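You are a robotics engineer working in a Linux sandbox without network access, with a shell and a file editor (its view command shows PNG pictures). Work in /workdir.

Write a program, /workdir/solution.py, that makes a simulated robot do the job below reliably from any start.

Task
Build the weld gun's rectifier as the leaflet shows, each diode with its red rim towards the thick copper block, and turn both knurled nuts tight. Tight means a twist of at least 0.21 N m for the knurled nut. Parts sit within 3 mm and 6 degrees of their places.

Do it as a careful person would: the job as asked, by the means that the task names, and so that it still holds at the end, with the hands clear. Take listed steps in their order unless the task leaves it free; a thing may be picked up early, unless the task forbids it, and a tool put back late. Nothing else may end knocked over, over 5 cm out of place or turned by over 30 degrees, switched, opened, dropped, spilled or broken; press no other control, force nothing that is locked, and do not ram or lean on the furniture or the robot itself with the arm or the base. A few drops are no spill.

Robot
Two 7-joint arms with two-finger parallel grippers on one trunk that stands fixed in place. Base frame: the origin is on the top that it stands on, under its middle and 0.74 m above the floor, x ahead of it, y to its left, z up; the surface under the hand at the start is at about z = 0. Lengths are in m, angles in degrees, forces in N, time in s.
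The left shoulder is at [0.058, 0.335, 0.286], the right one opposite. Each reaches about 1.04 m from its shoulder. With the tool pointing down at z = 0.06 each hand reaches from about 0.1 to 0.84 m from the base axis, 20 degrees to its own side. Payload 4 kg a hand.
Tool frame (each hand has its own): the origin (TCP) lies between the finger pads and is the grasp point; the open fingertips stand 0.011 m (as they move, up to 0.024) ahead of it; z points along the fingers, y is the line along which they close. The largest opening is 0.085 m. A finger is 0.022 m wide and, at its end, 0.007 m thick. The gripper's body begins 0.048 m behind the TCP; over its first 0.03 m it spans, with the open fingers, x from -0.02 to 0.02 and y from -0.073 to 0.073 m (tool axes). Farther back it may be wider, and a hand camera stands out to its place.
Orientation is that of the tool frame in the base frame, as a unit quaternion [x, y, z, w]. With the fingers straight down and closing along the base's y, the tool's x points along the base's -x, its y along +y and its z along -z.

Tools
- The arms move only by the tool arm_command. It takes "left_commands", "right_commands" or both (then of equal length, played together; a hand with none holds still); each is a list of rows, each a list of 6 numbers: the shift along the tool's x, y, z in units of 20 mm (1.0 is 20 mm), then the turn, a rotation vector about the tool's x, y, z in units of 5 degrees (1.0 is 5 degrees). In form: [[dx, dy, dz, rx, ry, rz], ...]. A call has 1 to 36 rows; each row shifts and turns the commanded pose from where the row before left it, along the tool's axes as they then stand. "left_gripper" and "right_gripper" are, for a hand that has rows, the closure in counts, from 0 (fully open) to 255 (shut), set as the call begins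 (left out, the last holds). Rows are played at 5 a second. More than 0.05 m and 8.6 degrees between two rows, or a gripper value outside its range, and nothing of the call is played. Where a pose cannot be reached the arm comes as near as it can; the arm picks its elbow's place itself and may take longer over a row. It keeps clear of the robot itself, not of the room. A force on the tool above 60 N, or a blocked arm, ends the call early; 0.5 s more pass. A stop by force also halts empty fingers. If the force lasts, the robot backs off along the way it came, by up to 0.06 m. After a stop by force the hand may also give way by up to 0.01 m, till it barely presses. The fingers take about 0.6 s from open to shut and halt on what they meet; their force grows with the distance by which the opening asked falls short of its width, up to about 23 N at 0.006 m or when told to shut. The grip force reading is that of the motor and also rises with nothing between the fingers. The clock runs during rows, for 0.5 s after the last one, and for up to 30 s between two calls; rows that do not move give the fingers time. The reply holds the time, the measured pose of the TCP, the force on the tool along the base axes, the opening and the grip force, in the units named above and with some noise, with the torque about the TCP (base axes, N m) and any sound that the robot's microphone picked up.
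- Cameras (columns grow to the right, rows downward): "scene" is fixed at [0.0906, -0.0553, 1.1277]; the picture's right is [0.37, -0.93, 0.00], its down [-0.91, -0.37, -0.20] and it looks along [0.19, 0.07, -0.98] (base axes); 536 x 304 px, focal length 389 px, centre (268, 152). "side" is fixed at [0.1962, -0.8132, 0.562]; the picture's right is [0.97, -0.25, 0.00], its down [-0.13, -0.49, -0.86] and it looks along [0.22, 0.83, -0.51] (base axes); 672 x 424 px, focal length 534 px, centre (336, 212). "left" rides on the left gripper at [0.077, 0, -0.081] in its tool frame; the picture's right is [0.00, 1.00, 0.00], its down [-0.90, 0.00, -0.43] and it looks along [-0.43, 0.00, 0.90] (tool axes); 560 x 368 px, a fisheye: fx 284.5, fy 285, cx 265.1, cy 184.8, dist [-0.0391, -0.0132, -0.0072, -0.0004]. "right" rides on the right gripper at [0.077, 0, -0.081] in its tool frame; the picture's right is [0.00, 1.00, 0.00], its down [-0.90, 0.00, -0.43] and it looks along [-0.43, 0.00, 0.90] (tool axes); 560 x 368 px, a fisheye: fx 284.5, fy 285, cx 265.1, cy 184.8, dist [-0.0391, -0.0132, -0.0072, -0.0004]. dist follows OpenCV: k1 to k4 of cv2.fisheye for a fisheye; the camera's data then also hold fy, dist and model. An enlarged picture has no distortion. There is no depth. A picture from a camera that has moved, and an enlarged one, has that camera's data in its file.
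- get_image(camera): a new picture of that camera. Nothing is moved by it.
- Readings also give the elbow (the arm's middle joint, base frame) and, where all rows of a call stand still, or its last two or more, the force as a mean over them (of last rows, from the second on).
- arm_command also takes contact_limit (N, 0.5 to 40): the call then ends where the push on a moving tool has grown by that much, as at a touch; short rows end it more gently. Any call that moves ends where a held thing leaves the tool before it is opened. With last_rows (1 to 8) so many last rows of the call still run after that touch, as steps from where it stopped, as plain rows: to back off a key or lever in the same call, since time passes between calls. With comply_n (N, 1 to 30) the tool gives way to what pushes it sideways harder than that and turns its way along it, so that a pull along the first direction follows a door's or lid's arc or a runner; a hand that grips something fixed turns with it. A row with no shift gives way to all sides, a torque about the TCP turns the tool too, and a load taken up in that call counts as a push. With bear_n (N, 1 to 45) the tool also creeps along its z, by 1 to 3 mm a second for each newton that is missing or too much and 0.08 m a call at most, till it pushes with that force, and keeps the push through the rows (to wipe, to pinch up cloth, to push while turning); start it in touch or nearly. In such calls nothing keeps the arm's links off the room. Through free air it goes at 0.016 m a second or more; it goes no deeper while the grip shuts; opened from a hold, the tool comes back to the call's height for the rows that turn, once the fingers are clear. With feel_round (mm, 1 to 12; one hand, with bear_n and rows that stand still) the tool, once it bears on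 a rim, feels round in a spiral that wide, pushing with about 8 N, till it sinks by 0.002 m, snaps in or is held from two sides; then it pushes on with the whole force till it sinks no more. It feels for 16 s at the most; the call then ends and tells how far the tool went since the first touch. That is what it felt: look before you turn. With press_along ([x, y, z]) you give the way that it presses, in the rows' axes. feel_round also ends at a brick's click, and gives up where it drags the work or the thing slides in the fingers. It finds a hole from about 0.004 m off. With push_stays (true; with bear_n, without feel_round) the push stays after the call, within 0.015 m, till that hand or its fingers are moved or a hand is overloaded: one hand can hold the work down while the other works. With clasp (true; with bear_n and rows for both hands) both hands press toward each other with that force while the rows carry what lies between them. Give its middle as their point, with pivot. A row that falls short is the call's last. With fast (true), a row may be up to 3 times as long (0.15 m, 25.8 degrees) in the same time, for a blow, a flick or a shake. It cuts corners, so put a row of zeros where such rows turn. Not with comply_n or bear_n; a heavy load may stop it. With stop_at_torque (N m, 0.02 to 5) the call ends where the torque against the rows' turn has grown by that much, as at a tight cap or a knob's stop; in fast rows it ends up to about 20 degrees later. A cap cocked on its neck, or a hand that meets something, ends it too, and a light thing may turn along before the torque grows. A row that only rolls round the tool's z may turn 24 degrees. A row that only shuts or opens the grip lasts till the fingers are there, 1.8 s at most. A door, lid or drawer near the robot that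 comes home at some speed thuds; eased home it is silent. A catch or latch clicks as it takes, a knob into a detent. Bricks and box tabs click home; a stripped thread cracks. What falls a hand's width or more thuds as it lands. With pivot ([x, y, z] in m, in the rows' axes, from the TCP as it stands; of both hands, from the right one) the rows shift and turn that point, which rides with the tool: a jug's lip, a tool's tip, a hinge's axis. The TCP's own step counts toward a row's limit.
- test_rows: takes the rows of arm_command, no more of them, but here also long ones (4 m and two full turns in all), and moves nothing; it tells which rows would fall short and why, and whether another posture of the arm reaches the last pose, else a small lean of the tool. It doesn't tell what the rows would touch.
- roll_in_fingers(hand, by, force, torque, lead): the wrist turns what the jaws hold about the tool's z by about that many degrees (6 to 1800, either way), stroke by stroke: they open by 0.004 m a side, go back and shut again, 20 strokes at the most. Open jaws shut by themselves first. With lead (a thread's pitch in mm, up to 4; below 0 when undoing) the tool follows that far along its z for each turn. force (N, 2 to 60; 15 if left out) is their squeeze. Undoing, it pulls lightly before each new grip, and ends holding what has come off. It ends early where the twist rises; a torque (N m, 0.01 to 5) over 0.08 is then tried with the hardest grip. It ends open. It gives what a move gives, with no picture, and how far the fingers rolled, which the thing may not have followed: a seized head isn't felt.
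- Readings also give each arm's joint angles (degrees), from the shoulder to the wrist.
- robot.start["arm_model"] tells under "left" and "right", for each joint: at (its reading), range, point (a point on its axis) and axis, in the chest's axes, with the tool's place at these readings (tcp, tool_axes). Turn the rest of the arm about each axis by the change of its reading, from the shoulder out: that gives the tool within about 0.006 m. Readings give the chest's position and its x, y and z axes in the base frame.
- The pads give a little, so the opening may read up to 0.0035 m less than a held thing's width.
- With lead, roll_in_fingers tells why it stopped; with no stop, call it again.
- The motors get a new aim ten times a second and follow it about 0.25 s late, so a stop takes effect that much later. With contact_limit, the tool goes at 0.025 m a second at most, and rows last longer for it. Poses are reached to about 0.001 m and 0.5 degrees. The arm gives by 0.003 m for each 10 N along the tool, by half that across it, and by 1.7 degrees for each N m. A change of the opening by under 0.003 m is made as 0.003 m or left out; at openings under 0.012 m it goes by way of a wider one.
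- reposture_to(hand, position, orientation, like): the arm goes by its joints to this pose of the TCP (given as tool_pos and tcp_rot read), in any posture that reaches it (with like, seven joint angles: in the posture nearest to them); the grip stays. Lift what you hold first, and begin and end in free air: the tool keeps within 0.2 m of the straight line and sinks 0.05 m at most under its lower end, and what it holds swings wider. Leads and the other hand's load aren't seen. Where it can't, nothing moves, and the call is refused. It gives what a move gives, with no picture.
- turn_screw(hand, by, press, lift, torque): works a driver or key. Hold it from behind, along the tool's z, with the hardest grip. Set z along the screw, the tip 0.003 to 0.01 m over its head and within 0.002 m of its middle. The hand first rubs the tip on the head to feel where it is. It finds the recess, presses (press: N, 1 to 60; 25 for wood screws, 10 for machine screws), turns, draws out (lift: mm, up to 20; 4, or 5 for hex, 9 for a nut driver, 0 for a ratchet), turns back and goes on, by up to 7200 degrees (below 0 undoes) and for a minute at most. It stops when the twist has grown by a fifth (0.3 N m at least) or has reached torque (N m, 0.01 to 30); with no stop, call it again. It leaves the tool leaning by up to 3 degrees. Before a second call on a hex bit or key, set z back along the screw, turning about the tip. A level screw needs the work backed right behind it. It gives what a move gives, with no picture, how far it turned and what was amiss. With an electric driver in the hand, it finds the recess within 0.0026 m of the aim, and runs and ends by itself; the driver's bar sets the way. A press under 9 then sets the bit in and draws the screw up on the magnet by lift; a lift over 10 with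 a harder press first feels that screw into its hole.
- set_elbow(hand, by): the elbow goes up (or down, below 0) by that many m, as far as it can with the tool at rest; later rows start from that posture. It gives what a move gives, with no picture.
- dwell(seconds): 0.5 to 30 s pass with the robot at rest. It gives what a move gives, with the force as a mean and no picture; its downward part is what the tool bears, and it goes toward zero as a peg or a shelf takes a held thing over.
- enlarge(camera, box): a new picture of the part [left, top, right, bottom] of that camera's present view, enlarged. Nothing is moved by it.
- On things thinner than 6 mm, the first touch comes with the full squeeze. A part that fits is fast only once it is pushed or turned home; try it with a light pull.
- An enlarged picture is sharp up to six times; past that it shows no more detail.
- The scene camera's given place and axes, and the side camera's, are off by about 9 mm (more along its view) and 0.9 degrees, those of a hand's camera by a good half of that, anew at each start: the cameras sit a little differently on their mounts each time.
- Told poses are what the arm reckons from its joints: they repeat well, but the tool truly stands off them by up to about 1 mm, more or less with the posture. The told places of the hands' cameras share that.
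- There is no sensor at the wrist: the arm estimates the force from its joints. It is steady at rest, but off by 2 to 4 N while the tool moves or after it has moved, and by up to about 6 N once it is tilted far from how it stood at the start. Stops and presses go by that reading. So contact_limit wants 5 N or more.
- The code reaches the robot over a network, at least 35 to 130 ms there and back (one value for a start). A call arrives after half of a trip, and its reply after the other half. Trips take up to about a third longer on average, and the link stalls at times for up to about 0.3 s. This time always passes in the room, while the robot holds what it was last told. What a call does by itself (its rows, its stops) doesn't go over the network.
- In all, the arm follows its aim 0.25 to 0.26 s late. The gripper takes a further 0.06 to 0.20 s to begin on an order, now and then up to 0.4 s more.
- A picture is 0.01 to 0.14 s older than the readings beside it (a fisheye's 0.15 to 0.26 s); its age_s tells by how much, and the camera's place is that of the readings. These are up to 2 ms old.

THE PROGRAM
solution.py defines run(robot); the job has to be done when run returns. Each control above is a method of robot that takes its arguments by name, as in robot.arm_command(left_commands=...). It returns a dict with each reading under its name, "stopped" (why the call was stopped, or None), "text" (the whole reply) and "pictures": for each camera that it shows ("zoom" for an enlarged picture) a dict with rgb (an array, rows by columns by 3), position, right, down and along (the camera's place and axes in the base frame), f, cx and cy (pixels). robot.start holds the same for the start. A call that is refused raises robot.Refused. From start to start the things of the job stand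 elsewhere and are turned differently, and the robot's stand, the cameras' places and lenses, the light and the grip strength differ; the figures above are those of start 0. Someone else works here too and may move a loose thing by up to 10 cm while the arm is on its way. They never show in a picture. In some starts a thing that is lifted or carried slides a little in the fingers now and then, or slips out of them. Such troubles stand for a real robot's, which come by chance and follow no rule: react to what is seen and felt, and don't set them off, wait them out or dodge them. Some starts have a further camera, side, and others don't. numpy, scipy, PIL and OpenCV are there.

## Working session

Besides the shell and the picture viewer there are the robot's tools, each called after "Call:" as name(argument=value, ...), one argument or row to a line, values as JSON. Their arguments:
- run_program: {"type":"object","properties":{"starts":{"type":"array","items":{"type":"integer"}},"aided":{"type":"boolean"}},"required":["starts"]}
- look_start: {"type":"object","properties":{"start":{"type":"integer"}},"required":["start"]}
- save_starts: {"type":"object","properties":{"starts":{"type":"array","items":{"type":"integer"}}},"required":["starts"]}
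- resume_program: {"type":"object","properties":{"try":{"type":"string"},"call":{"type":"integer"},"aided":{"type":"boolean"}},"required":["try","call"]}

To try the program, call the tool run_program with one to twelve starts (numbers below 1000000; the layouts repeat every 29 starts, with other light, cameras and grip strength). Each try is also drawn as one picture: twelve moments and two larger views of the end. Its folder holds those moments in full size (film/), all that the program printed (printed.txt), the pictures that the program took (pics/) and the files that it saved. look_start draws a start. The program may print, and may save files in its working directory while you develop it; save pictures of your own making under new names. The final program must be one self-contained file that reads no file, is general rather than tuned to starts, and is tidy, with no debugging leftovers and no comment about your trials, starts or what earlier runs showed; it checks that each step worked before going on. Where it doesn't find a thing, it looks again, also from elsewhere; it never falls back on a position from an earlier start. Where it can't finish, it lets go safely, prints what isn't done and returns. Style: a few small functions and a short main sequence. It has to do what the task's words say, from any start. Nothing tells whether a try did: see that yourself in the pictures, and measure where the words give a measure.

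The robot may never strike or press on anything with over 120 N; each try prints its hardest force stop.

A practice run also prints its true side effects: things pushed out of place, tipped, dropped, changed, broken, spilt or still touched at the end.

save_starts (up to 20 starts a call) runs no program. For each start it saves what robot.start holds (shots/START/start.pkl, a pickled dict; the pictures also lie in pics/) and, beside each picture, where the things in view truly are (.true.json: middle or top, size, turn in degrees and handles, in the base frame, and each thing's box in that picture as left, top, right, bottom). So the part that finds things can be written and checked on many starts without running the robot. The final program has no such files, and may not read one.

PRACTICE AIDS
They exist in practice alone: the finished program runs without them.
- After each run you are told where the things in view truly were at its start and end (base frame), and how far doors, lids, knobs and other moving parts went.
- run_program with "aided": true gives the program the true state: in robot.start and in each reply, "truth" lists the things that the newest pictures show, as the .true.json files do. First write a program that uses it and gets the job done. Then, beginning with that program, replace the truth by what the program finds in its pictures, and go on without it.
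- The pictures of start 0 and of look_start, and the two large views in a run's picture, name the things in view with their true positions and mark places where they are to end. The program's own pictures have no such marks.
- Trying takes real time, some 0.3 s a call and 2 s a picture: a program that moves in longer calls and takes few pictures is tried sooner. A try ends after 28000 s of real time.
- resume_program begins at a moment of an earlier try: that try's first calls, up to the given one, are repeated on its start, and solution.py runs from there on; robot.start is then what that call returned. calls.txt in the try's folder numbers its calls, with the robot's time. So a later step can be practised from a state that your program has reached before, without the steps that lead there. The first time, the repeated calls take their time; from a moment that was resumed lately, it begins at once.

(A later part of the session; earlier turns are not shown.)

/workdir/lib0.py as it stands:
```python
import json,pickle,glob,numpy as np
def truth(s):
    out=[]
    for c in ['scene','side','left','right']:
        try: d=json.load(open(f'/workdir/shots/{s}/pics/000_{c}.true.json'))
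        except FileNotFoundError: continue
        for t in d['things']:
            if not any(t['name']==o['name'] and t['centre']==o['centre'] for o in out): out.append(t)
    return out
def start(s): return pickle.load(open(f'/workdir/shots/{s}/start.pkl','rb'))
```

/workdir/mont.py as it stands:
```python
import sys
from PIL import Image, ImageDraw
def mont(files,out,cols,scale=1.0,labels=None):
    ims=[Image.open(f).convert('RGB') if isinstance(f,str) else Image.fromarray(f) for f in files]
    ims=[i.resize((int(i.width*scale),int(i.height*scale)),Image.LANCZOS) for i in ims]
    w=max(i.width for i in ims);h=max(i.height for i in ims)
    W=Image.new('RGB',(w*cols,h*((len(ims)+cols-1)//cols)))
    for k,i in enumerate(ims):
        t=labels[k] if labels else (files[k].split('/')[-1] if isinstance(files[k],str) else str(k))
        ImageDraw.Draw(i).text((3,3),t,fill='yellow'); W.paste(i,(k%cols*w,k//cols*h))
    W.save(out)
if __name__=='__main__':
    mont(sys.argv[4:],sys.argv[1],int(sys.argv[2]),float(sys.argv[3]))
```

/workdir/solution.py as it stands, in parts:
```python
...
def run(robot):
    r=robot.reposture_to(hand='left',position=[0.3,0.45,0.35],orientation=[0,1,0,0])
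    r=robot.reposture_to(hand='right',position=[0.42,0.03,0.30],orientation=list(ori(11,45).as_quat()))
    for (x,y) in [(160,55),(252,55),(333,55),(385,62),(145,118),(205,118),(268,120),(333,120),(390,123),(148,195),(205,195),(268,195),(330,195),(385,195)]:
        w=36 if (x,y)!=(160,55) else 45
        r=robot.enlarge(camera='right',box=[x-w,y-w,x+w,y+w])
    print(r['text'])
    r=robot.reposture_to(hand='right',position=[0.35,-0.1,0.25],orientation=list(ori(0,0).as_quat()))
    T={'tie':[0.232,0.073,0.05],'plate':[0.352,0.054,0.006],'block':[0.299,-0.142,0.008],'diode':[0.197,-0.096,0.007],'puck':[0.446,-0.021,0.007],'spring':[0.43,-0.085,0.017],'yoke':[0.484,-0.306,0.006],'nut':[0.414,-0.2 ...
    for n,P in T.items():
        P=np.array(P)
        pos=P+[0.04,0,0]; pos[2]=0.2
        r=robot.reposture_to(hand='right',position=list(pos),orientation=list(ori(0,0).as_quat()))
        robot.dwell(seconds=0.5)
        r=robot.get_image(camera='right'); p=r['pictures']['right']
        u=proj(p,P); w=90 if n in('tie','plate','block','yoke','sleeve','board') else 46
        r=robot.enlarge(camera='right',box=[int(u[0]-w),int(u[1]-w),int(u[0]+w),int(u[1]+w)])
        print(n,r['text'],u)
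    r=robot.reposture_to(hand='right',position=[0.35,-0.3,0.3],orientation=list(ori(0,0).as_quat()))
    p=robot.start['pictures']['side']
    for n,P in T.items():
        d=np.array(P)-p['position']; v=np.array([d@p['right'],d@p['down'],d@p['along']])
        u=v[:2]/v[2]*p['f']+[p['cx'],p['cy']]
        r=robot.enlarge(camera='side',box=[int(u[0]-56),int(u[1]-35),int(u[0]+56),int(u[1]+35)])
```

View /workdir/tmp/l1.png

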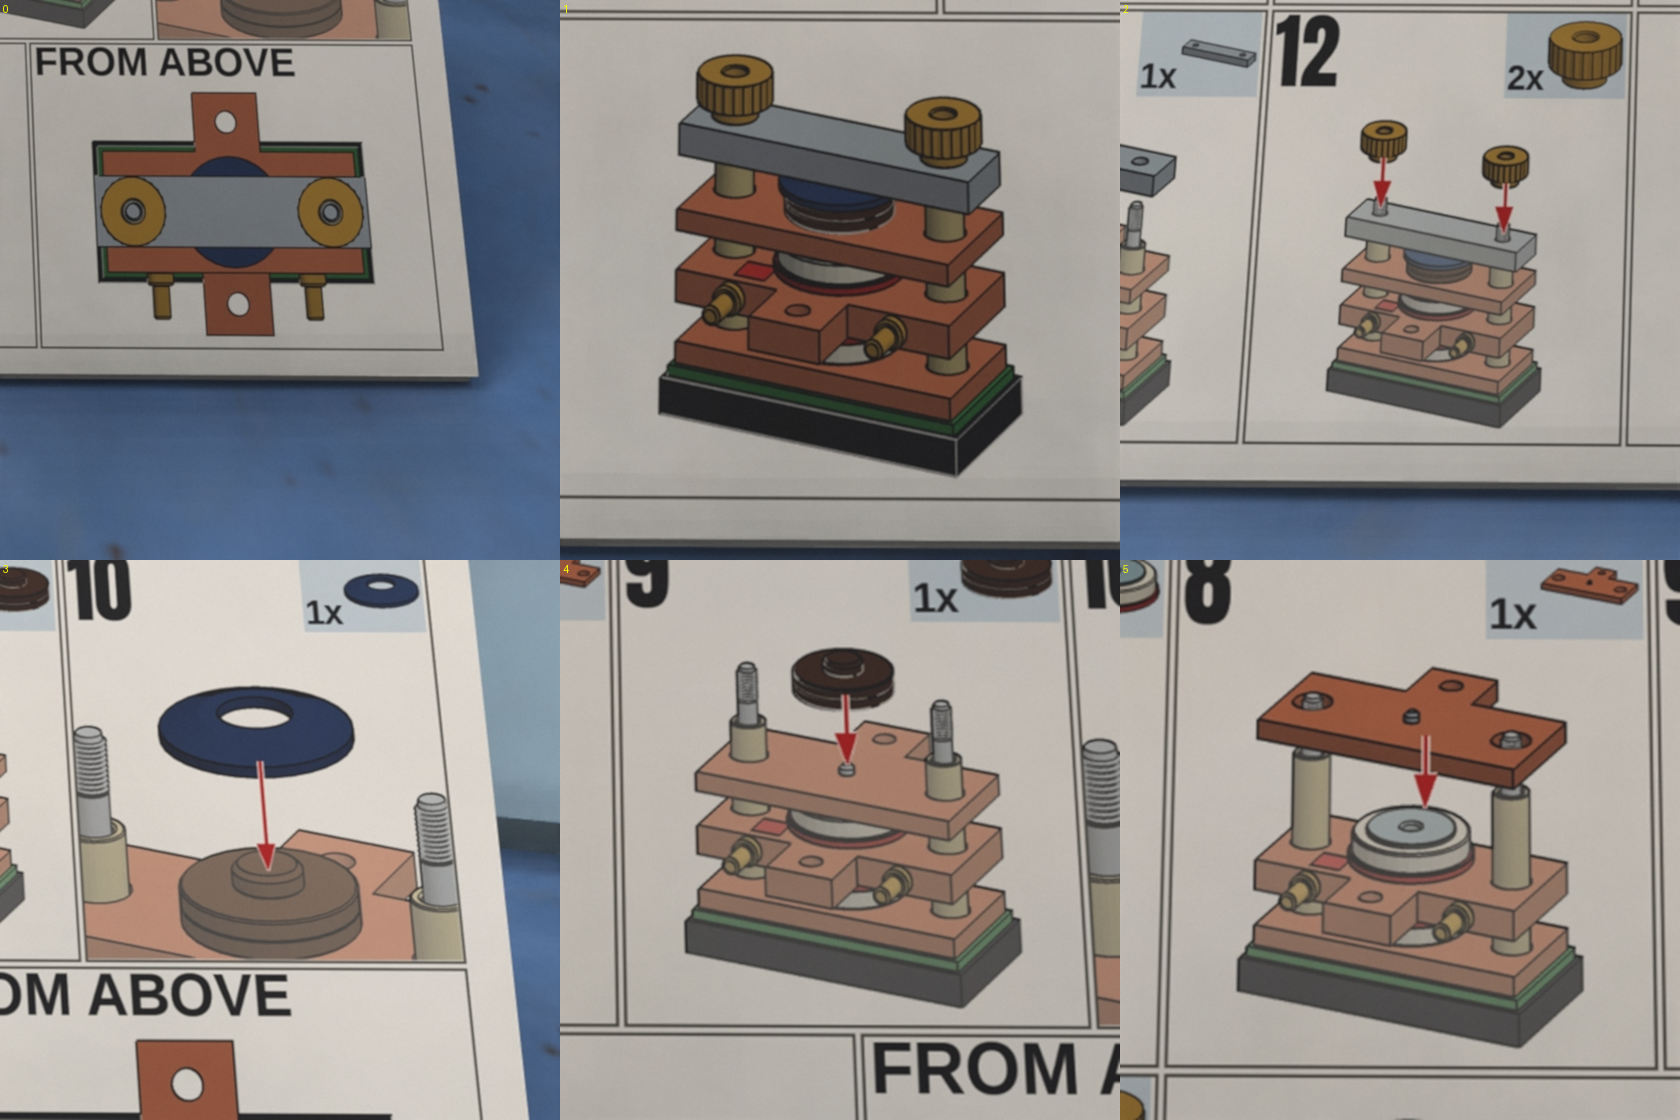

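View /workdir/tmp/l2.png

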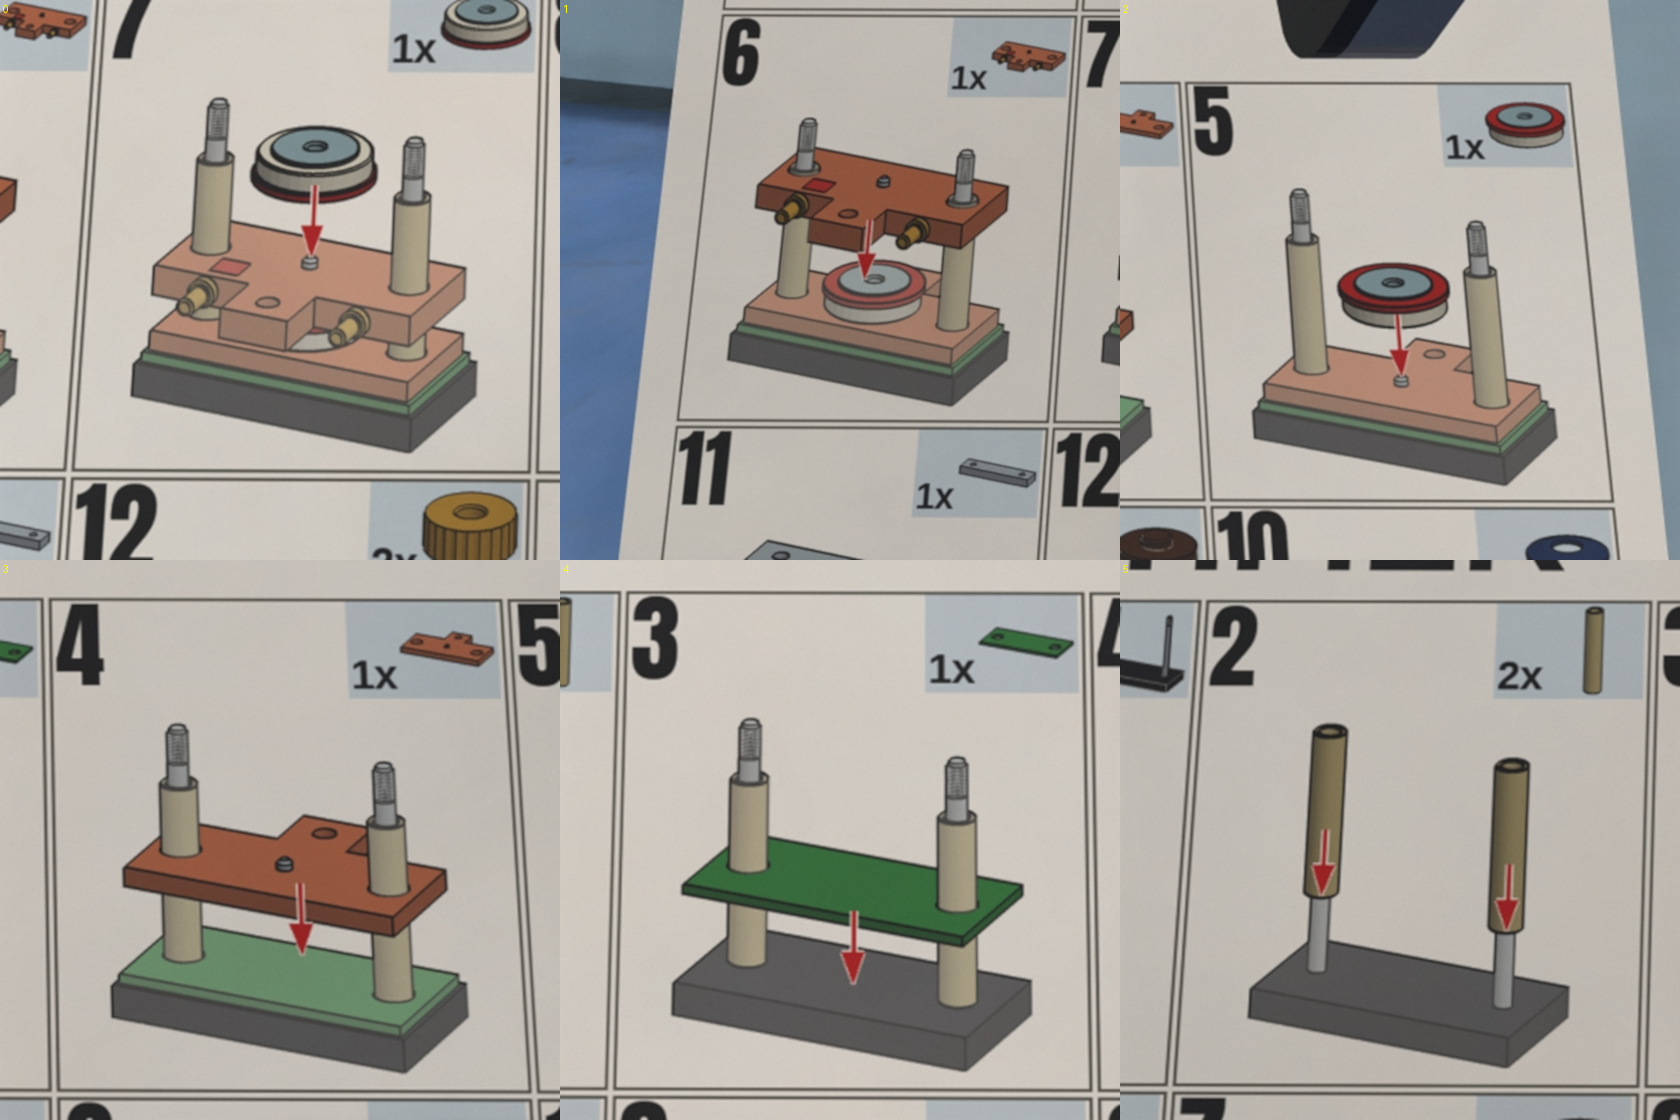

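View /workdir/tmp/l3.png

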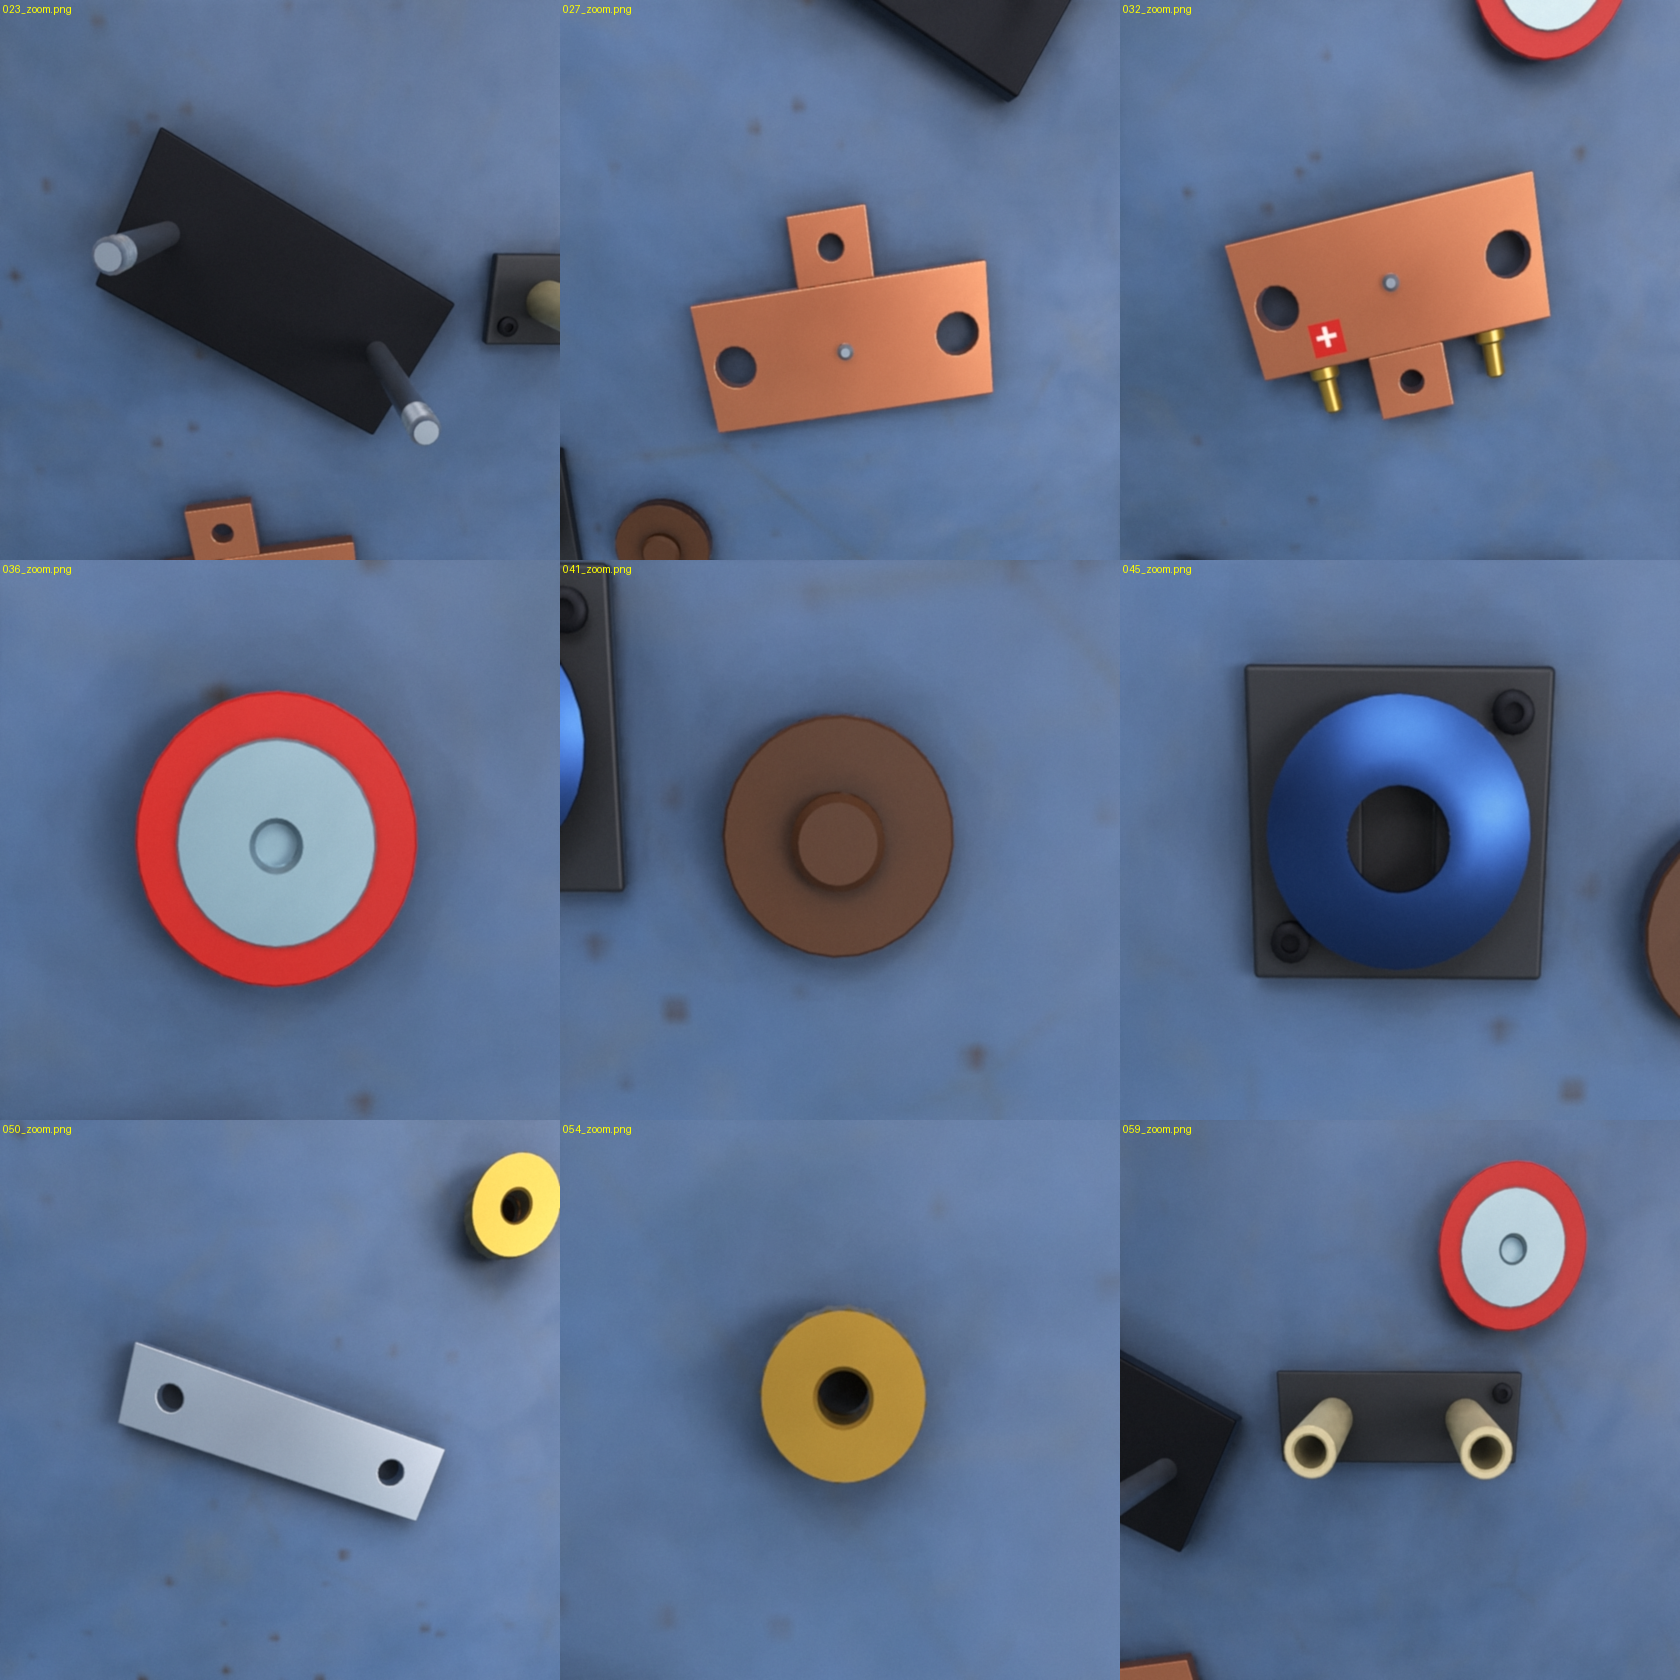

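```bash
cd /workdir; python3 -c "import matplotlib; print(matplotlib.__version__)"; cat > plotlay.py <<'E'
from lib0 import *
import cv2
from mont import mont
col={'tie plate':(0,0,0),'insulating sleeve':(180,180,0),'insulating board':(0,160,0),'thin copper plate':(255,140,60),'welding diode':(255,0,0),'thick copper block':(160,70,0),'thrust puck':(90,50,20),'disc spring':(0,0,255),'steel yoke':(120,120,140),'knurled nut':(220,180,0),'leaflet':(200,0,200)}
ims=[]
for s in range(29):
    im=np.full((260,330,3),255,np.uint8)
    px=lambda x,y:(int(165-y*230),int(225-x*230))
    for g in np.arange(-1,1.01,.1):
        cv2.line(im,px(g,-1),px(g,1),(235,235,235)); cv2.line(im,px(-1,g),px(1,g),(235,235,235))
    for p in [(0,0),(.06,.33),(.06,-.33)]: cv2.circle(im,px(*p),11,(100,100,100),-1)
    T=truth(s)
    for t in T:
        c=np.array(t['centre'][:2]);a=np.radians(t['yaw']);u=np.array([np.cos(a),np.sin(a)]);v=np.array([-u[1],u[0]])
        if t['size'][0]==t['size'][1]: cv2.circle(im,px(*c),int(t['size'][0]*115)+1,col.get(t['name'],(0,255,255)),-1)
        else:
            P=np.array([px(*(c+i*u*t['size'][0]/2+j*v*t['size'][1]/2)) for i,j in[(1,1),(1,-1),(-1,-1),(-1,1)]])
            cv2.fillPoly(im,[P],col.get(t['name'],(0,255,255)))
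    cv2.putText(im,f'{s} n={len(T)}',(30,15),0,.5,(0,0,0)); cv2.rectangle(im,(0,0),(329,259),(0,0,0))
    ims.append(im)
    print(s,len(T),[ (t['name'],t['tilt']) for t in T if t['tilt']], [t['name'] for t in T if t['name'] not in col], [(t['centre'],t['yaw']) for t in T if t['name']=='tie plate'], 'side' in start(s)['pictures'])
mont(ims,'tmp/lay.png',5)
E
python3 plotlay.py
```

```text
0 15 [] [] [([0.232, 0.073, 0.056], 62.0)] True
1 15 [] [] [([0.213, 0.001, 0.056], -3.0)] True
2 15 [] [] [([0.182, -0.008, 0.056], 174.0)] True
3 15 [] [] [([0.321, 0.1, 0.056], 39.0)] True
4 15 [] [] [([0.28, 0.066, 0.056], -82.0)] True
5 15 [] [] [([0.344, 0.048, 0.056], -179.0)] True
6 15 [] [] [([0.238, -0.146, 0.056], 53.0)] True
7 15 [] [] [([0.57, -0.122, 0.056], 72.0)] True
8 15 [] [] [([0.354, 0.117, 0.056], 89.0)] True
9 15 [] [] [([0.039, -0.193, 0.056], 93.0)] True
10 15 [] [] [([0.428, -0.288, 0.056], 162.0)] True
11 15 [] [] [([0.351, 0.056, 0.056], 168.0)] True
12 15 [] [] [([0.328, 0.094, 0.056], -31.0)] True
13 15 [] [] [([0.113, -0.188, 0.056], 45.0)] True
14 15 [] [] [([0.548, 0.076, 0.056], 95.0)] True
15 15 [] [] [([0.319, -0.053, 0.056], -14.0)] True
16 15 [] [] [([0.056, 0.152, 0.056], -159.0)] True
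17 15 [] [] [([0.279, -0.086, 0.056], -90.0)] True
18 15 [] [] [([0.359, 0.111, 0.056], -73.0)] True
19 15 [] [] [([0.317, -0.013, 0.056], 165.0)] True
20 15 [] [] [([0.365, 0.126, 0.056], -54.0)] True
21 15 [] [] [([0.115, 0.09, 0.056], 101.0)] True
22 15 [] [] [([0.538, -0.225, 0.056], -60.0)] True
23 15 [] [] [([0.327, 0.117, 0.056], 40.0)] True
24 15 [] [] [([0.272, -0.022, 0.056], -157.0)] True
25 15 [] [] [([0.187, -0.239, 0.056], -80.0)] True
26 15 [] [] [([0.3, 0.153, 0.056], -168.0)] True
27 15 [] [] [([0.701, -0.039, 0.056], -3.0)] True
28 15 [] [] [([0.698, -0.157, 0.056], 172.0)] TrueTraceback (most recent call last):
  File "<string>", line 1, in <module>
    import matplotlib; print(matplotlib.__version__)
    ^^^^^^^^^^^^^^^^^
ModuleNotFoundError: No module named 'matplotlib'
```

View /workdir/tmp/lay.png

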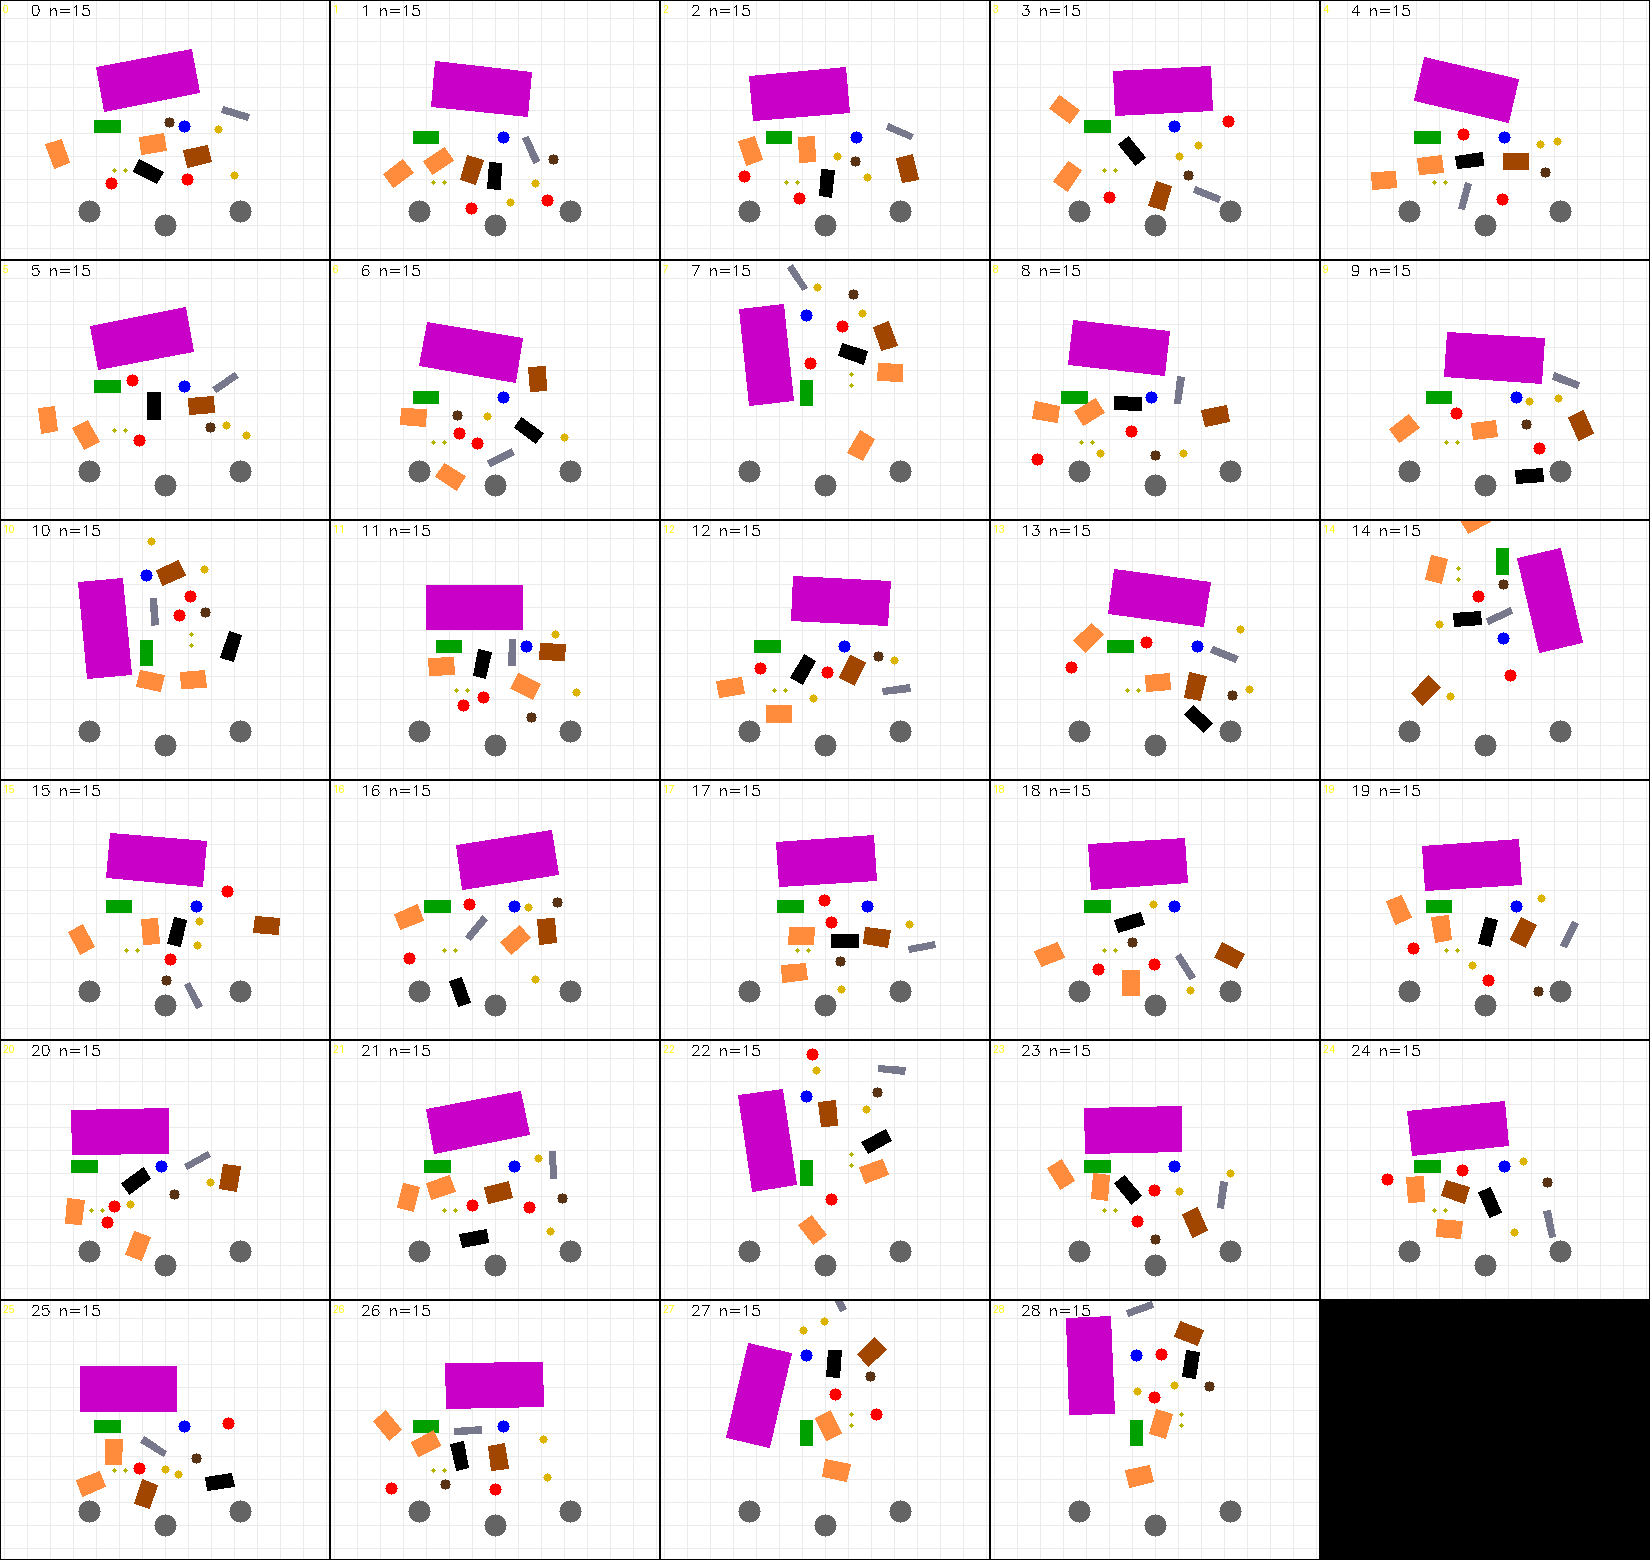

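```bash
cd /workdir; python3 -c "
from lib0 import *
for s in range(29):
    o=[]
    for t in truth(s):
        if t['name']=='leaflet': continue
        x,y=t['centre'][:2]
        dl=np.hypot(x-.06,y-.33);dr=np.hypot(x-.06,y+.33);d0=np.hypot(x,y)
        if min(dl,dr)>0.72 or d0<0.16 or min(dl,dr)<0.2: o.append(f\"{t['name'].split()[-1]}({x},{y},{t['yaw']:.0f}) L{dl:.2f} R{dr:.2f} O{d0:.2f}\")
    print(s,'; '.join(o))
"
python3 - <<'E'
import sys; sys.path.insert(0,'/workdir')
from lib0 import *
from mont import mont
mont([start(s)['pictures']['side']['rgb'] for s in (7,9,14,15,27,3)],'/workdir/tmp/m.png',2,1.2,labels=[str(s) for s in (7,9,14,15,27,3)])
E
```

```text
0 diode(0.182,0.232,1) L0.16 R0.58 O0.29; nut(0.214,-0.302,-146) L0.65 R0.16 O0.37
1 sleeve(0.185,0.269,-90) L0.14 R0.61 O0.33; sleeve(0.185,0.221,-90) L0.17 R0.57 O0.29; diode(0.071,0.104,-103) L0.23 R0.43 O0.13; diode(0.106,-0.229,34) L0.56 R0.11 O0.25; plate(0.224,0.421,-52) L0.19 R0.77 O0.48; nut(0.097,-0.068,165) L0.40 R0.26 O0.12; nut(0.181,-0.176,28) L0.52 R0.20 O0.25
2 diode(0.21,0.349,38) L0.15 R0.70 O0.41; block(0.244,-0.358,-167) L0.71 R0.19 O0.43
3 diode(0.12,0.198,-89) L0.14 R0.53 O0.23; block(0.126,-0.022,162) L0.36 R0.31 O0.13; plate(0.212,0.379,145) L0.16 R0.73 O0.43; yoke(0.132,-0.226,69) L0.56 R0.13 O0.26
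4 sleeve(0.185,0.219,-90) L0.17 R0.56 O0.29; diode(0.11,-0.078,-66) L0.41 R0.26 O0.13; plate(0.195,0.439,-87) L0.17 R0.78 O0.48; puck(0.23,-0.265,-54) L0.62 R0.18 O0.35; yoke(0.125,0.087,164) L0.25 R0.42 O0.15
5 plate(0.217,0.344,29) L0.16 R0.69 O0.41; nut(0.214,-0.354,45) L0.70 R0.16 O0.41
6 sleeve(0.185,0.269,-90) L0.14 R0.61 O0.33; sleeve(0.185,0.221,-90) L0.17 R0.57 O0.29; plate(0.036,0.192,57) L0.14 R0.52 O0.20; yoke(0.12,-0.026,-64) L0.36 R0.31 O0.12; nut(0.208,-0.3,-84) L0.65 R0.15 O0.37
7 puck(0.829,-0.123,-21) L0.89 R0.80 O0.84; yoke(0.901,0.119,34) L0.87 R0.95 O0.91; nut(0.86,0.034,72) L0.85 R0.88 O0.86
8 sleeve(0.185,0.319,-90) L0.13 R0.66 O0.37; sleeve(0.185,0.271,-90) L0.14 R0.61 O0.33; diode(0.113,0.509,89) L0.19 R0.84 O0.52; puck(0.127,0.0,-133) L0.34 R0.34 O0.13; nut(0.137,0.239,-107) L0.12 R0.57 O0.28
9 plate(0.039,-0.193,93) L0.52 R0.14 O0.20; diode(0.16,-0.235,-142) L0.57 R0.14 O0.28; plate(0.245,0.351,128) L0.19 R0.71 O0.43
10 block(0.748,-0.025,113) L0.77 R0.75 O0.75; nut(0.885,0.058,-142) L0.87 R0.91 O0.89
11 puck(0.121,-0.158,106) L0.49 R0.18 O0.20; nut(0.228,-0.355,-105) L0.71 R0.17 O0.42
12 plate(0.135,0.2,90) L0.15 R0.54 O0.24; yoke(0.24,-0.311,97) L0.67 R0.18 O0.39
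13 plate(0.113,-0.188,45) L0.52 R0.15 O0.22; puck(0.217,-0.336,-21) L0.68 R0.16 O0.40; nut(0.241,-0.409,30) L0.76 R0.20 O0.47
14 sleeve(0.769,0.115,-180) L0.74 R0.84 O0.78; board(0.797,-0.078,-180) L0.84 R0.78 O0.80; block(0.237,0.257,135) L0.19 R0.61 O0.35; plate(0.978,0.042,-61) L0.96 R0.99 O0.98
15 puck(0.105,-0.008,-93) L0.34 R0.33 O0.11; yoke(0.041,-0.123,-151) L0.45 R0.21 O0.13
16 plate(0.056,0.152,-159) L0.18 R0.48 O0.16; diode(0.203,0.37,-102) L0.15 R0.71 O0.42; nut(0.111,-0.175,-173) L0.51 R0.16 O0.21
17 nut(0.069,-0.073,116) L0.40 R0.26 O0.10
18 plate(0.097,0.104,-180) L0.23 R0.44 O0.14; diode(0.154,0.247,-38) L0.13 R0.58 O0.29; block(0.215,-0.324,62) L0.67 R0.16 O0.39; nut(0.064,-0.153,42) L0.48 R0.18 O0.17
19 diode(0.245,0.313,-131) L0.19 R0.67 O0.40; diode(0.106,-0.015,114) L0.35 R0.32 O0.11; puck(0.058,-0.233,-11) L0.56 R0.10 O0.24
20 sleeve(0.235,0.319,-90) L0.18 R0.67 O0.40; sleeve(0.235,0.271,-90) L0.18 R0.63 O0.36; plate(0.083,0.117,159) L0.21 R0.45 O0.14; diode(0.183,0.252,167) L0.15 R0.59 O0.31; plate(0.232,0.392,174) L0.18 R0.74 O0.46
21 plate(0.115,0.09,101) L0.25 R0.42 O0.15; nut(0.146,-0.242,-141) L0.58 R0.12 O0.28
22 diode(0.917,0.053,-105) L0.90 R0.94 O0.92; yoke(0.849,-0.291,-95) L1.00 R0.79 O0.90; nut(0.847,0.035,72) L0.84 R0.87 O0.85
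23 block(0.185,-0.174,-156) L0.52 R0.20 O0.25; puck(0.111,0.0,-75) L0.33 R0.33 O0.11
24 plate(0.157,0.156,85) L0.20 R0.50 O0.22; yoke(0.178,-0.281,-169) L0.62 R0.13 O0.33
25 plate(0.187,-0.239,-80) L0.58 R0.16 O0.30; plate(0.18,0.321,-67) L0.12 R0.66 O0.37; block(0.134,0.083,-19) L0.26 R0.42 O0.16
26 sleeve(0.235,0.269,-90) L0.19 R0.62 O0.36; diode(0.157,0.448,24) L0.15 R0.78 O0.47; diode(0.156,-0.001,-72) L0.34 R0.34 O0.16; puck(0.175,0.216,-68) L0.16 R0.56 O0.28; nut(0.207,-0.228,85) L0.58 R0.18 O0.31
27 yoke(0.986,-0.056,-155) L1.00 R0.97 O0.99; nut(0.884,0.001,86) L0.89 R0.89 O0.88; nut(0.845,0.094,-63) L0.82 R0.89 O0.85
28 block(0.833,-0.148,69) L0.91 R0.79 O0.85; diode(0.742,-0.03,47) L0.77 R0.75 O0.74; yoke(0.94,0.065,110) L0.92 R0.96 O0.94
```

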